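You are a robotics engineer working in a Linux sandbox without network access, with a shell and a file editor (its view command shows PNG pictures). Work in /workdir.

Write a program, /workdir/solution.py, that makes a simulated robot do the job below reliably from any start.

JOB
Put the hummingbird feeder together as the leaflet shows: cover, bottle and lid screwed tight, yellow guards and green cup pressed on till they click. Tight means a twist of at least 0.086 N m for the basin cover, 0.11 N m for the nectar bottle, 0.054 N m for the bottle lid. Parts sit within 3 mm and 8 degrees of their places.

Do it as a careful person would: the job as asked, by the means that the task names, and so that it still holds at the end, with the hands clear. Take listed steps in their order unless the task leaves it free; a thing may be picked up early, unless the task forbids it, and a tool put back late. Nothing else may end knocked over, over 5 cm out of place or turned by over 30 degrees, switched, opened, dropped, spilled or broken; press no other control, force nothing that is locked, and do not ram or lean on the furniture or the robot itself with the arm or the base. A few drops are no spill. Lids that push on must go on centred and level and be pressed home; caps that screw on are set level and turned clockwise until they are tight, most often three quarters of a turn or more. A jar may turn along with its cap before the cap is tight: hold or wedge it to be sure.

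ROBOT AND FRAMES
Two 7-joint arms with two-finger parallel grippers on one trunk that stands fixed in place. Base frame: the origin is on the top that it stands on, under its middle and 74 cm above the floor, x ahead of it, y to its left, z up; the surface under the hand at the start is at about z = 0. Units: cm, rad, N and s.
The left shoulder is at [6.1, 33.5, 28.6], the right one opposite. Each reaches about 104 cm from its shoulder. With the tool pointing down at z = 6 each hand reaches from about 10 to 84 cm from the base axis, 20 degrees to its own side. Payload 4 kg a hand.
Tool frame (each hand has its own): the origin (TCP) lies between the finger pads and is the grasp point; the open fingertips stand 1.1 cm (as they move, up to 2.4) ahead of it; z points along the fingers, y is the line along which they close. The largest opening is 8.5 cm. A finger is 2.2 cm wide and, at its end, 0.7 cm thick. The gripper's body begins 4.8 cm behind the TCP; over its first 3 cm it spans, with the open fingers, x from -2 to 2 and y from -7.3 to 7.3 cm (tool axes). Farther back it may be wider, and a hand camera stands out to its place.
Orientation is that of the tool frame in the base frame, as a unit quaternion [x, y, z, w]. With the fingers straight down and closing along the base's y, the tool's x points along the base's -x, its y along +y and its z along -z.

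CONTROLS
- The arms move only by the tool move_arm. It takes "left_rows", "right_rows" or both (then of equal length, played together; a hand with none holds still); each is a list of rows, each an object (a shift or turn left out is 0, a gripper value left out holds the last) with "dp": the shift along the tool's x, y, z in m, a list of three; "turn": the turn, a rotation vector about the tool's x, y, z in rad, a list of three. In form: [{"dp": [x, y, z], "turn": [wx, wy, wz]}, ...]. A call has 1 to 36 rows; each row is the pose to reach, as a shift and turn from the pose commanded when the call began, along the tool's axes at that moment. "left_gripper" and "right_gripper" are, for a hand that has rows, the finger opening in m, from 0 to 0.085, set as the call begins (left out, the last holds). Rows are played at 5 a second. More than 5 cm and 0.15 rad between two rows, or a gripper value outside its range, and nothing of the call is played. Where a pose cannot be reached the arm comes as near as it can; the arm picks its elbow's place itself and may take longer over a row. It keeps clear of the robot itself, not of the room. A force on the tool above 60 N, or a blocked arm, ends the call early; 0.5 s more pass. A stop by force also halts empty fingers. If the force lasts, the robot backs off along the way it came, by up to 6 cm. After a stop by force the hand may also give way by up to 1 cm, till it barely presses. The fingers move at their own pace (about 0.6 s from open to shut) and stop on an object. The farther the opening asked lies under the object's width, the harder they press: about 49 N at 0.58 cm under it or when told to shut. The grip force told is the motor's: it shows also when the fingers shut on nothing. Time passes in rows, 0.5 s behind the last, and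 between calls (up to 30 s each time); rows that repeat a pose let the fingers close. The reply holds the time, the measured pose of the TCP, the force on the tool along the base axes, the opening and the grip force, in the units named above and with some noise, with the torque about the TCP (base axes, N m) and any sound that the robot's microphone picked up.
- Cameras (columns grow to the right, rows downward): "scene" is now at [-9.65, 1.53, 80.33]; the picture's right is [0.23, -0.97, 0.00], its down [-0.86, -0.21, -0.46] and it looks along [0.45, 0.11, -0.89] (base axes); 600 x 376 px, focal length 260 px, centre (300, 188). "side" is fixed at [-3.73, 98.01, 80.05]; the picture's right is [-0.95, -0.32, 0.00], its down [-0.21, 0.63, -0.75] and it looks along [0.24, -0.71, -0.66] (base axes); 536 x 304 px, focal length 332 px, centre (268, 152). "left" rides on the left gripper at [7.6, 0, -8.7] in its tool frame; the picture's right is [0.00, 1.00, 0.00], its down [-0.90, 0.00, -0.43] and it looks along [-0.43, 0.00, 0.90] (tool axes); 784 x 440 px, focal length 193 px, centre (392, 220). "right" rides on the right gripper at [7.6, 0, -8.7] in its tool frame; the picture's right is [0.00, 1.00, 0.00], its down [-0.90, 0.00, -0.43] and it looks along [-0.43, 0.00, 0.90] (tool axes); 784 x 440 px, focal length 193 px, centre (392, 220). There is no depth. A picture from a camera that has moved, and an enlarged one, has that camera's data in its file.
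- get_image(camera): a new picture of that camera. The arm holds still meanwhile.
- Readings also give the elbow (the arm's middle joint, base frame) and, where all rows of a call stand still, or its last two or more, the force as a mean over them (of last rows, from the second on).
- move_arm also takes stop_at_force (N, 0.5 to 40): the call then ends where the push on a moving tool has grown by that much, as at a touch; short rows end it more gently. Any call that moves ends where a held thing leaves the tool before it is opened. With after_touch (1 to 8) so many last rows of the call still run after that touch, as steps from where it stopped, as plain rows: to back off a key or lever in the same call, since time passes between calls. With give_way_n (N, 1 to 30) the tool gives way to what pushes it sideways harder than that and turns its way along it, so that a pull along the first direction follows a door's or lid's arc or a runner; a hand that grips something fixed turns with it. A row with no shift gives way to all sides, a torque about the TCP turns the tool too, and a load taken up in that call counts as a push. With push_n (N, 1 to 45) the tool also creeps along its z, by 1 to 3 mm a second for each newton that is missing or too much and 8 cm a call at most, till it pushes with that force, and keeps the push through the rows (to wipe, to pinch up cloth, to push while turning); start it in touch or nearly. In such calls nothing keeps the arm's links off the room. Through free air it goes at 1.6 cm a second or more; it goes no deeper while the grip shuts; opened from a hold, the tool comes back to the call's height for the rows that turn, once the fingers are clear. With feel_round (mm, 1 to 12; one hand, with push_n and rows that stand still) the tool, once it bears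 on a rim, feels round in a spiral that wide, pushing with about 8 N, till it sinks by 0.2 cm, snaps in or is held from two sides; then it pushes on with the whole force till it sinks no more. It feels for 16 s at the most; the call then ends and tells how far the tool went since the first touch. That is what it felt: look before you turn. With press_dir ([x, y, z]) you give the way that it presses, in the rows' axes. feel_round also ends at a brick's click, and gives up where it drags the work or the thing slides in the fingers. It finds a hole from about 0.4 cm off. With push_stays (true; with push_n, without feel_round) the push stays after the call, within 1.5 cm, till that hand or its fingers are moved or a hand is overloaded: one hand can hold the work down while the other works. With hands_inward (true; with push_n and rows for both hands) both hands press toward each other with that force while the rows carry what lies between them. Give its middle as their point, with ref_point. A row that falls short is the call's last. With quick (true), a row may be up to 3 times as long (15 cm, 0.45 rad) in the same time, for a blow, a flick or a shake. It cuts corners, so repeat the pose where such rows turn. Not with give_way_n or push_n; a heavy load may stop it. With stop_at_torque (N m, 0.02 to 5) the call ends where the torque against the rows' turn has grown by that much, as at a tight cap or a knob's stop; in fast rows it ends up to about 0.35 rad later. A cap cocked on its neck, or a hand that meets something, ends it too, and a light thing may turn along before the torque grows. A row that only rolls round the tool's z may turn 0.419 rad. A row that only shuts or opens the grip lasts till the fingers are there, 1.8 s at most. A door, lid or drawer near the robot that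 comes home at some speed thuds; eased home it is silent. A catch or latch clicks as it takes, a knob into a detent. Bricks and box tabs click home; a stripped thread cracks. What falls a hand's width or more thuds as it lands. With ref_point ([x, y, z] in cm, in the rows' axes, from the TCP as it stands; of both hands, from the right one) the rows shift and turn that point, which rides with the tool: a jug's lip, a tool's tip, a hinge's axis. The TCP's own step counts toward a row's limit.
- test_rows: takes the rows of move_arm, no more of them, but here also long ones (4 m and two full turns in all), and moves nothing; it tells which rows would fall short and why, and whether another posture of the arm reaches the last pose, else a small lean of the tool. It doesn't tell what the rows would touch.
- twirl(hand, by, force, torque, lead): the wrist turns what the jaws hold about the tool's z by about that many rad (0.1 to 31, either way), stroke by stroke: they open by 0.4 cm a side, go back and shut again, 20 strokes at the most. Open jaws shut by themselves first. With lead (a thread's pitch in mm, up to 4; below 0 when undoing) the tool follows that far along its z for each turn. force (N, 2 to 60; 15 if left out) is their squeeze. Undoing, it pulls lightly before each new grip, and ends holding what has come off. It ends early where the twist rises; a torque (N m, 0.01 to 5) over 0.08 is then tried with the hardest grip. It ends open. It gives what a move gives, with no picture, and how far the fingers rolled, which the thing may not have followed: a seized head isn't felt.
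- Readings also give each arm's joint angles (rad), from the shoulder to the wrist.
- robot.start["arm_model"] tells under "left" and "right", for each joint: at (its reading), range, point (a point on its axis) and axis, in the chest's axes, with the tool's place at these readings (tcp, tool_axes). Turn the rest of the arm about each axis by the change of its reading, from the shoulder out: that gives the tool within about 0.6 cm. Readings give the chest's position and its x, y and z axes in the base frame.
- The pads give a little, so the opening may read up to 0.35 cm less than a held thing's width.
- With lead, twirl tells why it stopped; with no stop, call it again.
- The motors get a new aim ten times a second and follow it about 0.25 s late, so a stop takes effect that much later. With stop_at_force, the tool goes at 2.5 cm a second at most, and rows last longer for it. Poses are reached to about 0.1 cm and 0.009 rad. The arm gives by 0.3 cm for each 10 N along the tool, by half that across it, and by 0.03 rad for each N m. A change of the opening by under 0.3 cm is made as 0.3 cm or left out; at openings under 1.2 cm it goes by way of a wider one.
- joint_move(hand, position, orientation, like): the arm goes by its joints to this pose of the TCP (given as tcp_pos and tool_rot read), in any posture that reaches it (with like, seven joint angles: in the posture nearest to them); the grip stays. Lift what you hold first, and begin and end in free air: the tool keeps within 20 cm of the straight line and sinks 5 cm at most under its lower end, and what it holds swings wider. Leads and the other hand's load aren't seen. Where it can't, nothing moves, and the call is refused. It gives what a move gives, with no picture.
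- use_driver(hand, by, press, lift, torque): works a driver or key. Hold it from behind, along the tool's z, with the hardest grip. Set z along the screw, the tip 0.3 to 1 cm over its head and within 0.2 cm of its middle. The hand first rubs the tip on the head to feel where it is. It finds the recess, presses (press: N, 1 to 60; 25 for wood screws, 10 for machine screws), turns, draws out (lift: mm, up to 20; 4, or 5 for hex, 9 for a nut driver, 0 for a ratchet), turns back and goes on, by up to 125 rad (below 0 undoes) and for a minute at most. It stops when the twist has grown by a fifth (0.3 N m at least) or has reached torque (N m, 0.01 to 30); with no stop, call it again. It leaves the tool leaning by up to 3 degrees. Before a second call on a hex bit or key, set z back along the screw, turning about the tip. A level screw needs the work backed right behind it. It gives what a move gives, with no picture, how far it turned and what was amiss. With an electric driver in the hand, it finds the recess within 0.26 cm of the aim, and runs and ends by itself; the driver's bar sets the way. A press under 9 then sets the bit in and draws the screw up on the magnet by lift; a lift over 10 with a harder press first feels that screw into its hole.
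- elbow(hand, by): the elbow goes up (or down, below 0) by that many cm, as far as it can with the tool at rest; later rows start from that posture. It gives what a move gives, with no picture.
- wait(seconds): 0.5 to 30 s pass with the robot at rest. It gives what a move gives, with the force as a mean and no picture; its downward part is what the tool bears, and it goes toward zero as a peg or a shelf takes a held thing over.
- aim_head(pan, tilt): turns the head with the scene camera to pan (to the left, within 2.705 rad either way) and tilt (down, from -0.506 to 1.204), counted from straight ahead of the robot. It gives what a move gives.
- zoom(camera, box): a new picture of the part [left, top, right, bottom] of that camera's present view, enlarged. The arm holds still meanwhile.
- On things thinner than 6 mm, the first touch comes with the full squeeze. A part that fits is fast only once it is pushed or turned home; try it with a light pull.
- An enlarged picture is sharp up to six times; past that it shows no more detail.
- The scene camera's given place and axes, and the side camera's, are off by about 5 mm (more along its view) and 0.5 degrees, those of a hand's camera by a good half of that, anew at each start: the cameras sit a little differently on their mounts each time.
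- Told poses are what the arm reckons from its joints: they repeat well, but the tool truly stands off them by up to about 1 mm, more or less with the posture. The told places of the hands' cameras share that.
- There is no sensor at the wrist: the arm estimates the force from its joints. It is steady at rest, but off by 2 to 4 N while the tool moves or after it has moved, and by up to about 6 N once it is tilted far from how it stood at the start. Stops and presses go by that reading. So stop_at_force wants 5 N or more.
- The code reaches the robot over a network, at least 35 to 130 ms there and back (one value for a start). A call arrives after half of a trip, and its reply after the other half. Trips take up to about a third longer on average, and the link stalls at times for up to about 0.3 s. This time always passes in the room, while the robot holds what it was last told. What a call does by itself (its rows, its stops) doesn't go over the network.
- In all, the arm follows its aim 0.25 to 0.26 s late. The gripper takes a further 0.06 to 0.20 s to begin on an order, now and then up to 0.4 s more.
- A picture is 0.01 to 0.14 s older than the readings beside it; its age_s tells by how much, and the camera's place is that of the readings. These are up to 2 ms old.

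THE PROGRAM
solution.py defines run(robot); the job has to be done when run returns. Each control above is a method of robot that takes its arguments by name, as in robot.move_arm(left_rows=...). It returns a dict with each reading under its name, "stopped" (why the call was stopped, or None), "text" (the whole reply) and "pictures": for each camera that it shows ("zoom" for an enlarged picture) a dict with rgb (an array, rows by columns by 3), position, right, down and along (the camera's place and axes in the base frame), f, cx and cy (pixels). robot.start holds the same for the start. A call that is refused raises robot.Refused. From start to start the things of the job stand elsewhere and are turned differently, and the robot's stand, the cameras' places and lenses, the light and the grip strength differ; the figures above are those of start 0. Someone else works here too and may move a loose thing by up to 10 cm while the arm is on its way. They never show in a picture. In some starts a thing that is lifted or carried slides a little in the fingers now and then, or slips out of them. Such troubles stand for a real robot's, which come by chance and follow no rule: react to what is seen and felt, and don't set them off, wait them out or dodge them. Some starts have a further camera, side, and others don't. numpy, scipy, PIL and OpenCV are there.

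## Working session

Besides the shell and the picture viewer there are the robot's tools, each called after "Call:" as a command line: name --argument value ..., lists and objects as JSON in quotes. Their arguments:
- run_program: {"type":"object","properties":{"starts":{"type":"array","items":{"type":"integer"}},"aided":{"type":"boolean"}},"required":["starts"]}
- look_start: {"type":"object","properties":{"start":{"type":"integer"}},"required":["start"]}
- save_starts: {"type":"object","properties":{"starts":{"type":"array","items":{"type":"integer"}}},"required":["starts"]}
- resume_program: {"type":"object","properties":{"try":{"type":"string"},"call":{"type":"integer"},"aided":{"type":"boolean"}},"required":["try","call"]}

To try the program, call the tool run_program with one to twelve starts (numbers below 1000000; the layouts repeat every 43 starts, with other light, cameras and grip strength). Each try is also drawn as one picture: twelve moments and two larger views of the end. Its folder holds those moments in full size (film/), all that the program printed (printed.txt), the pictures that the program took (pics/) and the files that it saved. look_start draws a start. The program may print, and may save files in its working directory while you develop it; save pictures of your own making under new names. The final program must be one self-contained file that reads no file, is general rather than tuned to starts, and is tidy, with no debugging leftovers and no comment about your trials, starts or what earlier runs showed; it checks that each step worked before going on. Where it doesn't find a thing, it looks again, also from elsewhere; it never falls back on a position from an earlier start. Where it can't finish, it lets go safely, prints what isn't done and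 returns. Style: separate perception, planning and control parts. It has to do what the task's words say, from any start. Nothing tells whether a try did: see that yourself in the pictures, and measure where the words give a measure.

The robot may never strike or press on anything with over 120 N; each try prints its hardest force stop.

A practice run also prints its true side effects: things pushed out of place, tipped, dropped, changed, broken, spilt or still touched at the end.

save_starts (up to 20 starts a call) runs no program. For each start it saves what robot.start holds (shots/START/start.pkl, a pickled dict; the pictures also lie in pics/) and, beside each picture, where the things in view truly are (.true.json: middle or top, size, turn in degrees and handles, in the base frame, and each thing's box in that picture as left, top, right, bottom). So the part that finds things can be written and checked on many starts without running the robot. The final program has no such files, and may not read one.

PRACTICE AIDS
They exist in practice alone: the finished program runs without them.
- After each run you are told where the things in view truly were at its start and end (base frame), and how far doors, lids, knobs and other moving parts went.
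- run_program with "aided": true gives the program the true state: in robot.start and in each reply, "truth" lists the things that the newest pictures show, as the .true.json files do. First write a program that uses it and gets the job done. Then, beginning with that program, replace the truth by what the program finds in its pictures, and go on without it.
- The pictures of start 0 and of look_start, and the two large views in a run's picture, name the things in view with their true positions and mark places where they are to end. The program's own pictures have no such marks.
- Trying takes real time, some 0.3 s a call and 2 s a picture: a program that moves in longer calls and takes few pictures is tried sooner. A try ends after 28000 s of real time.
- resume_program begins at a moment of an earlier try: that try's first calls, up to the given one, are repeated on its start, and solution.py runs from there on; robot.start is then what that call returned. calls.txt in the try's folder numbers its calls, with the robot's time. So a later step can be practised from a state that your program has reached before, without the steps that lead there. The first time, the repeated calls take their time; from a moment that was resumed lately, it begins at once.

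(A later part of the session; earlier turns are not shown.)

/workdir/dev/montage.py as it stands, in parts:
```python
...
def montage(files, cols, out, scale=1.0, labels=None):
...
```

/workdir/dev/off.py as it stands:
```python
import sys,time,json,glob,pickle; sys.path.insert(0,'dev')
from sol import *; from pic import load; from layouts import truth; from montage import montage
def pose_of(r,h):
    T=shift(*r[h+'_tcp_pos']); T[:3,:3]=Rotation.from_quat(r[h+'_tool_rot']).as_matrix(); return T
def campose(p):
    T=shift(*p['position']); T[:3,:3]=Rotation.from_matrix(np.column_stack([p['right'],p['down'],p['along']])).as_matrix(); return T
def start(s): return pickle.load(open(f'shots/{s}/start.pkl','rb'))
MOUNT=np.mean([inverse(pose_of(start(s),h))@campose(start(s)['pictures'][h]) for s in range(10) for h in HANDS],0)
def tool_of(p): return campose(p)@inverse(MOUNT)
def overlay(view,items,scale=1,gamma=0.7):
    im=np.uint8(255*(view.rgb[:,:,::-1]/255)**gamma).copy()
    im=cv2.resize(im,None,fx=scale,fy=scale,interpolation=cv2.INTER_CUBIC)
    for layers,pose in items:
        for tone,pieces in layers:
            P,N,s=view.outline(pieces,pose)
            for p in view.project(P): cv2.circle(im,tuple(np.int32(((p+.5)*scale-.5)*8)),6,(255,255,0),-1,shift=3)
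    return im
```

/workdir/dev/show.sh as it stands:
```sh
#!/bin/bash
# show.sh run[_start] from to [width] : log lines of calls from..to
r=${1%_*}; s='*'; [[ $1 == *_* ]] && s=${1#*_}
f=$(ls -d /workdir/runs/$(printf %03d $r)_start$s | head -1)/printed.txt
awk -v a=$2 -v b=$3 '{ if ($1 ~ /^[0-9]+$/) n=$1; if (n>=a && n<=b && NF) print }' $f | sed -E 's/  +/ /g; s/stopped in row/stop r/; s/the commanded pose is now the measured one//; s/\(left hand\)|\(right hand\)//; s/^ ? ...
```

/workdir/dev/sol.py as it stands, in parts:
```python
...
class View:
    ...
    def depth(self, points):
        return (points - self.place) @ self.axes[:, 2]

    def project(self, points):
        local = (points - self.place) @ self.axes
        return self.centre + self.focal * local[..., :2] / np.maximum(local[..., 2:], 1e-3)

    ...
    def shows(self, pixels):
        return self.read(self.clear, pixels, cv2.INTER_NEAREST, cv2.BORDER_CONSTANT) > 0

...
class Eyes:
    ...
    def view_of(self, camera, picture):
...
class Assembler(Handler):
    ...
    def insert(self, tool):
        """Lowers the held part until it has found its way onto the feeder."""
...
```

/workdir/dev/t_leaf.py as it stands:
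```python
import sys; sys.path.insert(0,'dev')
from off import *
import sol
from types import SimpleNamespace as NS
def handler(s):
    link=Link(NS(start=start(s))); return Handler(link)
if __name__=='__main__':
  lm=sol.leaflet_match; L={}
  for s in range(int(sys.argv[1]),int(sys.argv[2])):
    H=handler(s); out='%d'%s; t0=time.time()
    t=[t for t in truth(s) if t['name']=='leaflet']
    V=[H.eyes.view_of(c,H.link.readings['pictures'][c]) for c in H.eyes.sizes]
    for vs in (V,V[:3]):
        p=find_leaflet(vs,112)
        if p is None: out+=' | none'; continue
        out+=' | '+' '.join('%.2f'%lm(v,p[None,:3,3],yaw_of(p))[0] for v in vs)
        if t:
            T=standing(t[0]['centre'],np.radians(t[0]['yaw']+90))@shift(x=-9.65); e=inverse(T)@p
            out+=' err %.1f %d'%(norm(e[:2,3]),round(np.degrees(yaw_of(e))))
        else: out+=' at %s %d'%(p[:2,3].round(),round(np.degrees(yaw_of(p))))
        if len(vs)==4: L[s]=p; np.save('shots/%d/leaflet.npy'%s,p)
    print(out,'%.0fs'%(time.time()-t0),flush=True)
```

View /workdir/view/m.png

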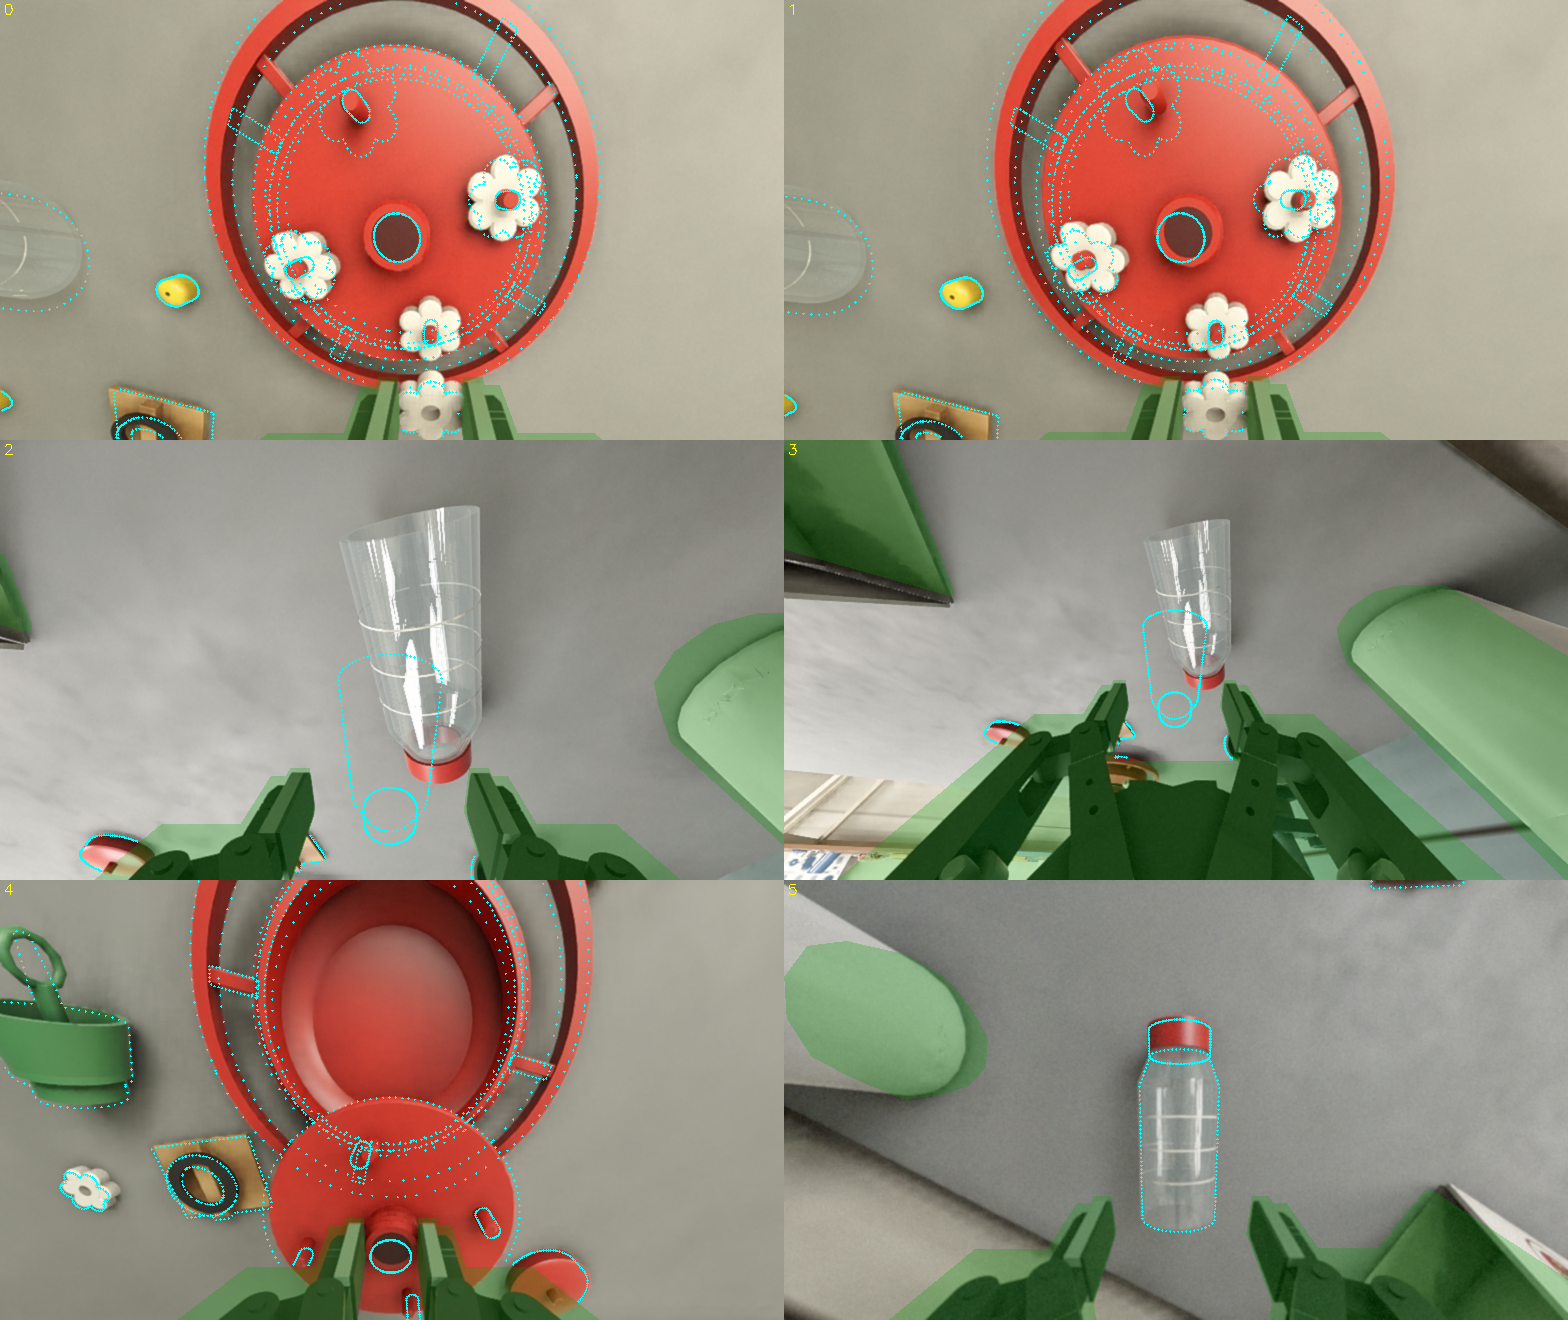

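```bash
cd /workdir && dev/show.sh 50_8 60 195 140 | grep -E 'track_feeder|inspect None|line_up P' | tail -14; python3 - <<'E'
import sys; sys.path.insert(0,'dev')
from t_leaf import *
ims=[]
for s in (0,1,3,8,22,24,9,41):
    H=handler(s)
    xs=np.arange(130,-50,-0.6); ys=np.arange(130,-70,-0.6); G=np.stack([*np.meshgrid(xs,ys,indexing='ij'),np.zeros((len(xs),len(ys)))],-1)
    acc=[]
    for c in ('scene','side'):
        v=H.eyes.view_of(c,H.link.readings['pictures'][c]); p=v.project(G)
        im=cv2.remap(np.uint8(v.rgb[:,:,::-1]),np.float32(p),None,cv2.INTER_LINEAR); im[~v.shows(p)|(v.depth(G)<1)]=0; ims.append(im)
montage(ims,6,'view/m.png',1.0)
E
```

```text
115 < line_up P([35.16 25.41 2.47] y62) 
125 < track_feeder True cover [35.96 29.72] z2.58 y170 t0.0 s1.00 TRUE [35.9,29.7] y80.0 t0 z[2.6,5.5] best 0.95 
125 < inspect None flower [35.18 25.39] z3.80 y61 t0.0 s1.00 TRUE [35.1,25.4] y62.0 t0 z[3.8,4.6] 
134 < track_feeder True cover [35.93 29.76] z2.58 y169 t0.0 s1.00 TRUE [35.9,29.7] y80.0 t0 z[2.6,5.5] best 0.95 
134 < line_up P([40.16 28.95 2.52] y153) 
141 < track_feeder True cover [35.91 29.74] z2.58 y169 t0.0 s1.00 TRUE [35.9,29.7] y80.0 t0 z[2.6,5.5] best 0.95 
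141 < inspect None flower [40.23 28.88] z3.80 y92 t0.0 s0.98 TRUE [40.3,28.9] y93.0 t0 z[3.8,4.6] 
169 < track_feeder True cover [35.92 29.69] z2.58 y169 t0.0 s1.00 TRUE [35.9,29.7] y80.0 t0 z[2.6,5.5] best 0.91 
169 < line_up P([36.71 33.93 2.46] y-84) 
176 < track_feeder True cover [35.88 29.7 ] z2.58 y169 t0.0 s1.00 TRUE [35.9,29.7] y80.0 t0 z[2.6,5.5] best 0.86 
176 < inspect None flower [36.7 34.02] z3.80 y-144 t0.0 s1.00 TRUE [36.7,34.0] y-144.0 t0 z[3.8,4.6] 
186 < track_feeder True cover [35.93 29.81] z2.58 y-11 t0.0 s1.00 TRUE [35.9,29.7] y80.0 t0 z[2.6,5.5] best 0.49 
189 < track_feeder True cover [35.89 29.76] z2.58 y-11 t0.0 s1.00 TRUE [35.9,29.7] y80.0 t0 z[2.6,5.5] best 0.96 
189 < line_up P([40.09 28.95 2.45] y152) 
```

View /workdir/view/m.png

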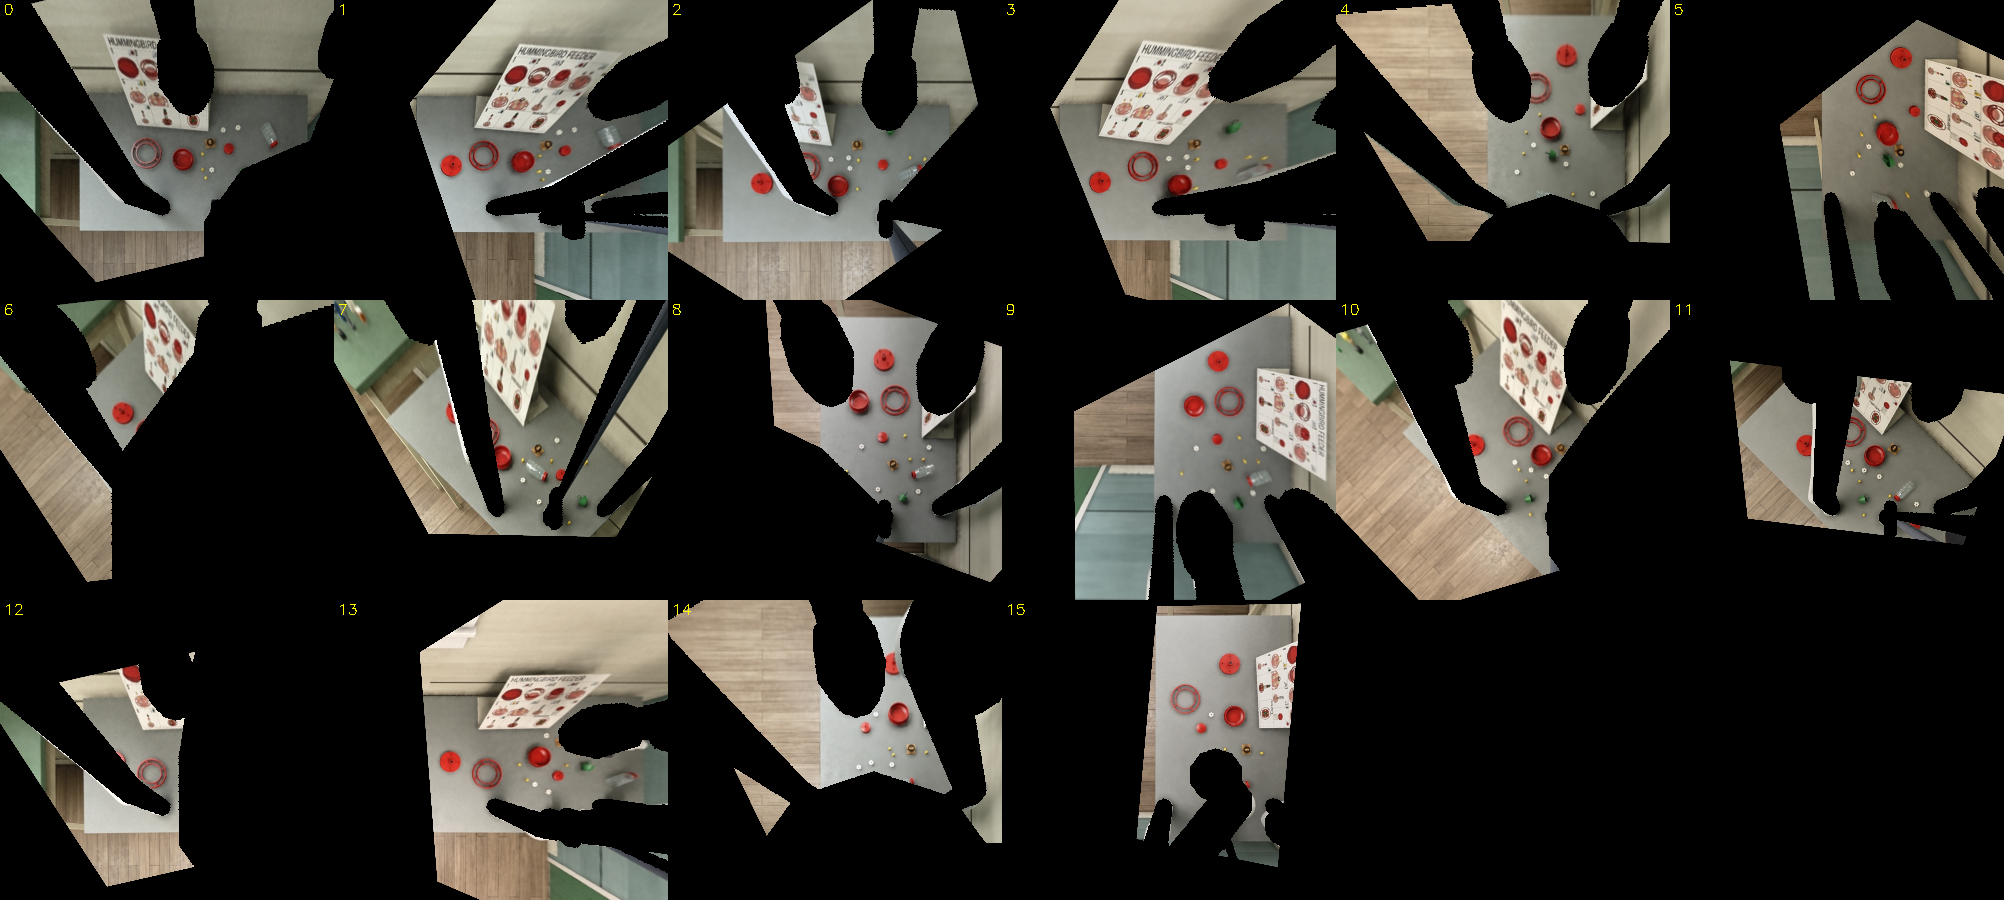

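```bash
cd /workdir && wc -l src/*.py && cat src/10*.py src/20*.py
```

```text
   90 src/10_geometry.py
  243 src/20_parts.py
  328 src/30_vision.py
  186 src/35_scene.py
   97 src/40_kin.py
  405 src/45_planner.py
  179 src/50_control.py
  212 src/55_handler.py
  233 src/60_job.py
 1973 total
"""Assembles the hummingbird feeder in the order of its leaflet.

Units are cm, rad and N. A pose is a 4 x 4 matrix in the robot's base frame.
A part's own frame has its origin in the middle of its underside and z along its axis.
"""
from copy import copy
from dataclasses import dataclass

import cv2
import numpy as np
from scipy.spatial import ConvexHull
from scipy.spatial.transform import Rotation

HANDS = ("left", "right")
UP = np.array([0.0, 0.0, 1.0])


# ======================================================================================
# Geometry
# ======================================================================================

def norm(v):
    return np.linalg.norm(v, axis=-1)


def unit(v):
    v = np.asarray(v, float)
    return v / np.maximum(norm(v)[..., None], 1e-12)


def wrap(angle, period=2 * np.pi):
    return (angle + period / 2) % period - period / 2


def heading(angle):
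    return np.array([np.cos(angle), np.sin(angle), 0.0])


def azimuth(v):
    return np.arctan2(v[..., 1], v[..., 0])


def shift(x=0.0, y=0.0, z=0.0):
    pose = np.eye(4)
    pose[:3, 3] = x, y, z
    return pose


def turn(x=0.0, y=0.0, z=0.0):
    """A pure rotation, given as a rotation vector."""
    pose = np.eye(4)
    pose[:3, :3] = Rotation.from_rotvec([x, y, z]).as_matrix()
    return pose


def inverse(pose):
    return np.linalg.inv(pose)


def apply(pose, points):
    """Points moved by a pose, or by each of a stack of poses."""
    return points @ np.swapaxes(pose[..., :3, :3], -1, -2) + pose[..., None, :3, 3]


def rotation_vector(pose):
    return Rotation.from_matrix(pose[..., :3, :3]).as_rotvec()


def tilt_of(pose):
    return np.arccos(np.clip(pose[2, 2], -1, 1))


def yaw_of(pose):
    return azimuth(pose[:3, 0])


def standing(place, yaw=0.0, z=0.0):
    return shift(place[0], place[1], z) @ turn(z=yaw)


def pointing_down(place, yaw, lean=0.0):
    """Tool pose with the camera's side toward yaw; a lean lays the wrist over toward that side."""
    return shift(*place) @ turn(z=yaw) @ turn(y=lean) @ turn(x=np.pi)


def segment_distance(points, a, b):
    along = np.clip((points - a) @ (b - a) / max((b - a) @ (b - a), 1e-9), 0, 1)
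    return norm(points - a - along[..., None] * (b - a))


# ======================================================================================
# What the parts and the gripper look like
# ======================================================================================

def lathe(*profile, at=(0.0, 0.0, 0.0), sides=64):
    """Corner points of a convex solid of revolution with the given (radius, height) profile."""
    around = np.array([heading(a) for a in np.arange(sides) * 2 * np.pi / sides])
    return np.vstack([radius * around + height * UP for radius, height in profile]) + at


def box(xs, ys, zs):
    return np.array([(x, y, z) for x in xs for y in ys for z in zs], float)


def repeated(piece, times):
    return [apply(turn(z=2 * np.pi * i / times), piece) for i in range(times)]


def hoop(inner, outer, bottom, top, sides=40):
    """A ring as convex segments."""
    return repeated(np.array([r * heading(a) + z * UP for r in (inner, outer) for z in (bottom, top)
                              for a in (0, 2 * np.pi / sides)]), sides)


@dataclass(eq=False)
class Kind:
    """A kind of part.

    layers: (tone, convex pieces) whose outlines show in that tone of a picture.
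    solids: (inner radius, outer radius, bottom, top) of rings that enclose it.
    blob: its most telling spot: (height on the axis, radii that have the first layer's tone,
        radii that lack it).
    grip: (radius, height, width, lowest fingertip height) of the place where it is held upright.
    seat: the height of its underside in the finished feeder.
    period: the turn after which it looks the same, 0 if it is round.
    rests: the (tilt, height of the origin) in which it may lie on the table.
    details: further layers that show only from close by.
    """
    name: str
    layers: list
    solids: list
    blob: tuple
    grip: tuple = ()
    seat: float = 0.0
    period: float = 0.0
    rests: tuple = ((0.0, 0.0),)
    count: int = 1
    details: tuple = ()

    @property
    def radius(self):
        return max(solid[1] for solid in self.solids)

    @property
    def height(self):
        return max(solid[3] for solid in self.solids)

    @property
    def pieces(self):
        return [piece for _, pieces in self.layers for piece in pieces]

    @property
    def hulls(self):
        """Convex pieces that enclose it."""
        return [piece for inner, outer, bottom, top in self.solids
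                for piece in (hoop(inner, outer, bottom, top) if inner else [lathe((outer, bottom), (outer, top))])]

    @property
    def surface(self):
        """Points all over its outside."""
        return np.vstack([lathe(*[(outer, z) for z in np.linspace(bottom, top, 2 + int((top - bottom) / 3))],
                                sides=6 + int(2 * outer)) for _, outer, bottom, top in self.solids])


PORT_RADIUS, PORT_TIP, NECK_TIP, RIDGE_TOP = 4.4, 2.85, 2.9, 1.3
PORT = lathe((0.32, 1.2), (0.32, 2.68), (0.2, 2.82), at=(PORT_RADIUS, 0, 0), sides=16)

BASIN = Kind(
    "feeder basin",
    [("red", [lathe((4.2, 0), (5.6, 1.5), (5.6, 3.45)), lathe((6.2, 1.5), (6.2, 1.6))]),
     ("gleam", hoop(5.28, 5.6, 3.45, 3.45))],
    [(0, 6.2, 0, 1.6), (5.25, 5.6, 0, 3.45)], (1.7, (0, 5), (7, 8)), grip=(5.44, 2.75, 0.35, 1.9))
RING = Kind(
    "perch ring",
    [("red", hoop(8.1, 8.7, 0, 1) + hoop(5.7, 6.16, 0, 1)),
     ("red", repeated(box((6.2, 8.1), (-0.33, 0.33), (0.3, 0.7)), 4))],
    [(8.1, 8.7, 0, 1), (5.7, 6.2, 0, 1)], (0.5, (8, 8.8), (9.6, 10.6)), grip=(8.38, 0.6, 0.7, 0.15),
    seat=1.6, period=np.pi / 2)
COVER = Kind(
    "basin cover",
    [("red", [lathe((6.15, 0), (6.15, 1.05), (6.05, 1.15))]), ("dark", [lathe((0.87, NECK_TIP))]),
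     ("shade", repeated(PORT, 4))],
    [(0, 6.15, 0, 1.2), (0, 1.3, 0, NECK_TIP)], (0.7, (1.5, 5.5), (6.8, 7.8)), grip=(0, 2.2, 2.6, 1.45),
    seat=2.58, period=np.pi / 2)
FLOWER = Kind(
    "port flower",
    [("white", [lathe((1.1, 0.75))] + repeated(lathe((0.52, 0.75), at=(0.96, 0, 0), sides=20), 6))],
    [(0, 1.5, 0, 0.8)], (0.7, (0.5, 1.2), (1.9, 2.5)), grip=(0, 0.45, 2.72, 0.1),
    seat=3.8, period=np.pi / 3, count=4, details=(("dark", [lathe((0.375, 0.78), sides=24)]),))
GUARD = Kind(
    "bee guard",
    [("yellow", [lathe((0.745, 0), (0.745, 1.08), (0.7, 1.17), (0.53, 1.35), (0.15, 1.4), sides=32)])],
    [(0, 0.75, 0, 1.4)], (0.7, (0, 0.55), (1.3, 1.9)), grip=(0, 0.6, 1.48, 0.25), seat=4.6, count=4)
SEAL = Kind(
    "seal ring",
    [("dark", hoop(1.365, 2, 0, 0.39, sides=32))],
    [(0, 2, 0, 0.4)], (0.2, (1.35, 2), (2.3, 2.7)), grip=(0, 0.2, 3.1, -0.4),
    seat=3.8, rests=((0.0, RIDGE_TOP), (0.0, 0.0)))
BLOCK = Kind(
    "drying block",
    [("wood", [box((-3, 3), (-2.5, 2.5), (0, 0.5)), box((-0.5, 0.5), (-2.5, 2.5), (0.5, RIDGE_TOP))])],
    [(0, 3.9, 0, 0.5), (0, 1, 0, RIDGE_TOP)], (0.5, (0, 2.8), (4.3, 5.3)), period=np.pi)
BOTTLE = Kind(
    "nectar bottle",
    [("red", [lathe((1.97, 0), (1.97, 1.55))]), ("pale", [lathe((1.9, 1.55), (2.62, 3.4), (2.62, 12.5))])],
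    [(0, 2, 0, 1.5), (0, 2.6, 1.5, 12.5)], (0.8, (0, 1.1), (3, 3.8)), grip=(0, 11.5, 5.12, 10.2),
    seat=4.2, rests=((np.pi / 2, 2.6), (0.0, 0.0)), details=(("bore", [lathe((1.3, 1.55))]),))
LID = Kind(
    "bottle lid",
    [("red", [lathe((3, 0), (3, 1.16), (2.8, 1.27)), lathe((0.375, 1.4), (0.375, 2.4), sides=16)])],
    [(0, 3, 0, 1.4), (0, 0.4, 0, 2.4)], (0.7, (0, 2.5), (3.7, 4.5)), grip=(0, 0.8, 5.93, 0.2), seat=15.8)
MOAT = Kind(
    "ant moat",
    [("green", [lathe((1.68, 0), (1.68, 1)), lathe((2.06, 1), (2.06, 1.3), (2.5, 3.6)),
                lathe((0.4, 3.6), (0.4, 4.7), (0.2, 6.5), sides=12)])],
    [(0, 2.5, 0, 3.6), (0, 1, 0, 6.6)], (2.2, (0, 1.7), (3.6, 4.4)), grip=(0, 3.3, 4.97, 2.1),
    seat=17.2, rests=((np.radians(81), 1.88), (0.0, 0.0)))
HUB = lathe((6.16, 1.5), (6.16, 2.6))
RINGED_BASIN = Kind(
    "basin with ring",
    [("red", hoop(8.1, 8.7, RING.seat, RING.seat + 1) + [HUB, BASIN.pieces[0]]), BASIN.layers[1]],
    BASIN.solids, (2.6, (0, 5.5), (10, 11)))
CLOSED_BASIN = Kind(
    "basin with cover",
    [("red", hoop(8.1, 8.7, RING.seat, RING.seat + 1) + [HUB, COVER.pieces[0] + COVER.seat * UP])],
    BASIN.solids, (3.2, (1.5, 5.5), (10, 11)))
BOTTLE_MOUTH = Kind("bottle's mouth", [("pale", [lathe((2.62, 12.5))])], BOTTLE.solids, ())
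KINDS = (COVER, RING, BASIN, LID, BOTTLE, MOAT, BLOCK, SEAL, FLOWER, GUARD)

# The leaflet's frame lies in the middle of its foot line, with x toward its prop.
LEAFLET_HALF_WIDTH, LEAFLET_DEPTH = 21.0, 19.3
LEAFLET_RISE = np.array([13.4, 0.0, 26.5])
LEAFLET_FOOT = box((0, LEAFLET_DEPTH), (-LEAFLET_HALF_WIDTH, LEAFLET_HALF_WIDTH), (0,))
LEAFLET_FACE = np.vstack([LEAFLET_FOOT[:2], LEAFLET_FOOT[:2] + LEAFLET_RISE])


@dataclass(eq=False)
class Thing:
    kind: Kind
    pose: np.ndarray
    score: float = 1.0

    @property
    def place(self):
        return self.pose[:3, 3]

    @property
    def middle(self):
        return self.place + self.pose[:3, 2] * self.kind.height / 2

    @property
    def upright(self):
        return tilt_of(self.pose) < 0.3

    @property
    def top(self):
        return apply(self.pose, self.kind.surface)[:, 2].max()

    def move_to(self, pose):
        """Takes on a new pose, in that one of its equal-looking turns which is nearest to the old."""
        if self.upright and tilt_of(pose) < 0.3:
            change = wrap(yaw_of(pose) - yaw_of(self.pose))
            kept = wrap(change, self.kind.period) if self.kind.period else 0.0
            pose = pose @ turn(z=kept - change)
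        self.pose = pose

    def distance(self, points):
        local = apply(inverse(self.pose), points)
        radius, height = norm(local[..., :2]), local[..., 2]
        gaps = []
        for inner, outer, bottom, top in self.kind.solids:
            across = np.maximum(radius - outer, inner - radius if inner else -np.inf)
            along = np.maximum(bottom - height, height - top)
            gaps.append(np.hypot(np.maximum(across, 0), np.maximum(along, 0))
                        + np.minimum(np.maximum(across, along), 0))
        return np.min(gaps, axis=0)

    def floor_distance(self, places):
        """The distance from its footprint, seen from above."""
        inset = self.pose[:3, 2] * min(self.kind.radius, self.kind.height / 2) * 0.6
        ends = self.place + inset, self.place + self.pose[:3, 2] * self.kind.height - inset
        return segment_distance(places[..., :2], ends[0][:2], ends[1][:2]) - self.kind.radius


PAD_HALF_WIDTH = 1.1
FULL_OPENING = 8.5


def tip_reach(opening):
    """How far the fingertips stand ahead of the TCP; the fingers swing on 5.715 cm links."""
    return 2.44 - 5.715 + np.sqrt(5.715 ** 2 - (opening / 2 - 0.55) ** 2)


def pad_linings(opening):
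    """The dark rubber on the two pads, in the tool frame."""
    tip = tip_reach(opening)
    edge = [(PAD_HALF_WIDTH - 0.5 + 0.5 * np.cos(a), tip - 0.5 + 0.5 * np.sin(a)) for a in np.linspace(0, np.pi / 2, 5)]
    return repeated(np.array([(side * x, opening / 2 + y, z) for x, z in edge + [(PAD_HALF_WIDTH, tip - 3.75)]
                              for side in (-1, 1) for y in (0.03, 0.17)]), 2)


def gripper_pieces(opening):
    """All of the gripper that its own camera sees, in the tool frame."""
    tip, half, across = tip_reach(opening), opening / 2, (-PAD_HALF_WIDTH, PAD_HALF_WIDTH)
    pad = box(across, (half, half + 0.76), (tip - 3.75, tip))
    back = box(across, (half + 0.7, half + 1.35), (tip - 3.9, tip - 0.6))
    links = np.vstack([box((-1.5, 1.5), (half, half + 3.4), (tip - 3.8, tip - 5)), box((-2, 2), (0.6, 7.2), (-9.3,))])
    return repeated(pad, 2) + repeated(back, 2) + repeated(links, 2) + [box((-2, 2), (-3.2, 3.2), (-9.3, -4.9))]


def capsule_piece(a, b, radius):
    ball = lathe(*[(radius * np.cos(up), radius * np.sin(up)) for up in np.radians([-80, -40, 0, 40, 80])], sides=10)
    return np.vstack([ball + a, ball + b])


def finger_spheres(opening):
    """Rows of (x, y, z, radius) in the tool frame that cover the two fingers."""
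    tip, half = tip_reach(opening), opening / 2
    one = [(x, half + 0.36, tip - 0.36, 0.36) for x in (-0.74, 0, 0.74)]
    one += [(x, half + 0.68, tip - back, 0.68) for x in (-0.45, 0.45) for back in (1.2, 2.3, 3.4)]
    return np.vstack([one, np.multiply(one, (1, -1, 1, 1))])


def hand_spheres(opening):
    """Rows of (x, y, z, radius) in the tool frame that cover the gripper's body, camera and wrist."""
    tip, half = tip_reach(opening), opening / 2
    one = [(0, half + 1.9, tip - 5.4, 1.5), (0, 4.2 + half / 2.6, tip - 7.6, 1.7), (0, 5.4, tip - 9.8, 1.8),
           (0, 1.8, -7.4, 2.6), (6, 3, -15.3, 2.6)]
    middle = [(0, 0, -11.8, 4.1), (8, 0, -10.1, 2.2), (5, 0, -12, 1.5), (-4.4, 0, -10.3, 2.3),
              (0, 0, -17, 4.8), (0, 0, -23, 4.8)]
    return np.vstack([one, np.multiply(one, (1, -1, 1, 1)), middle])
```

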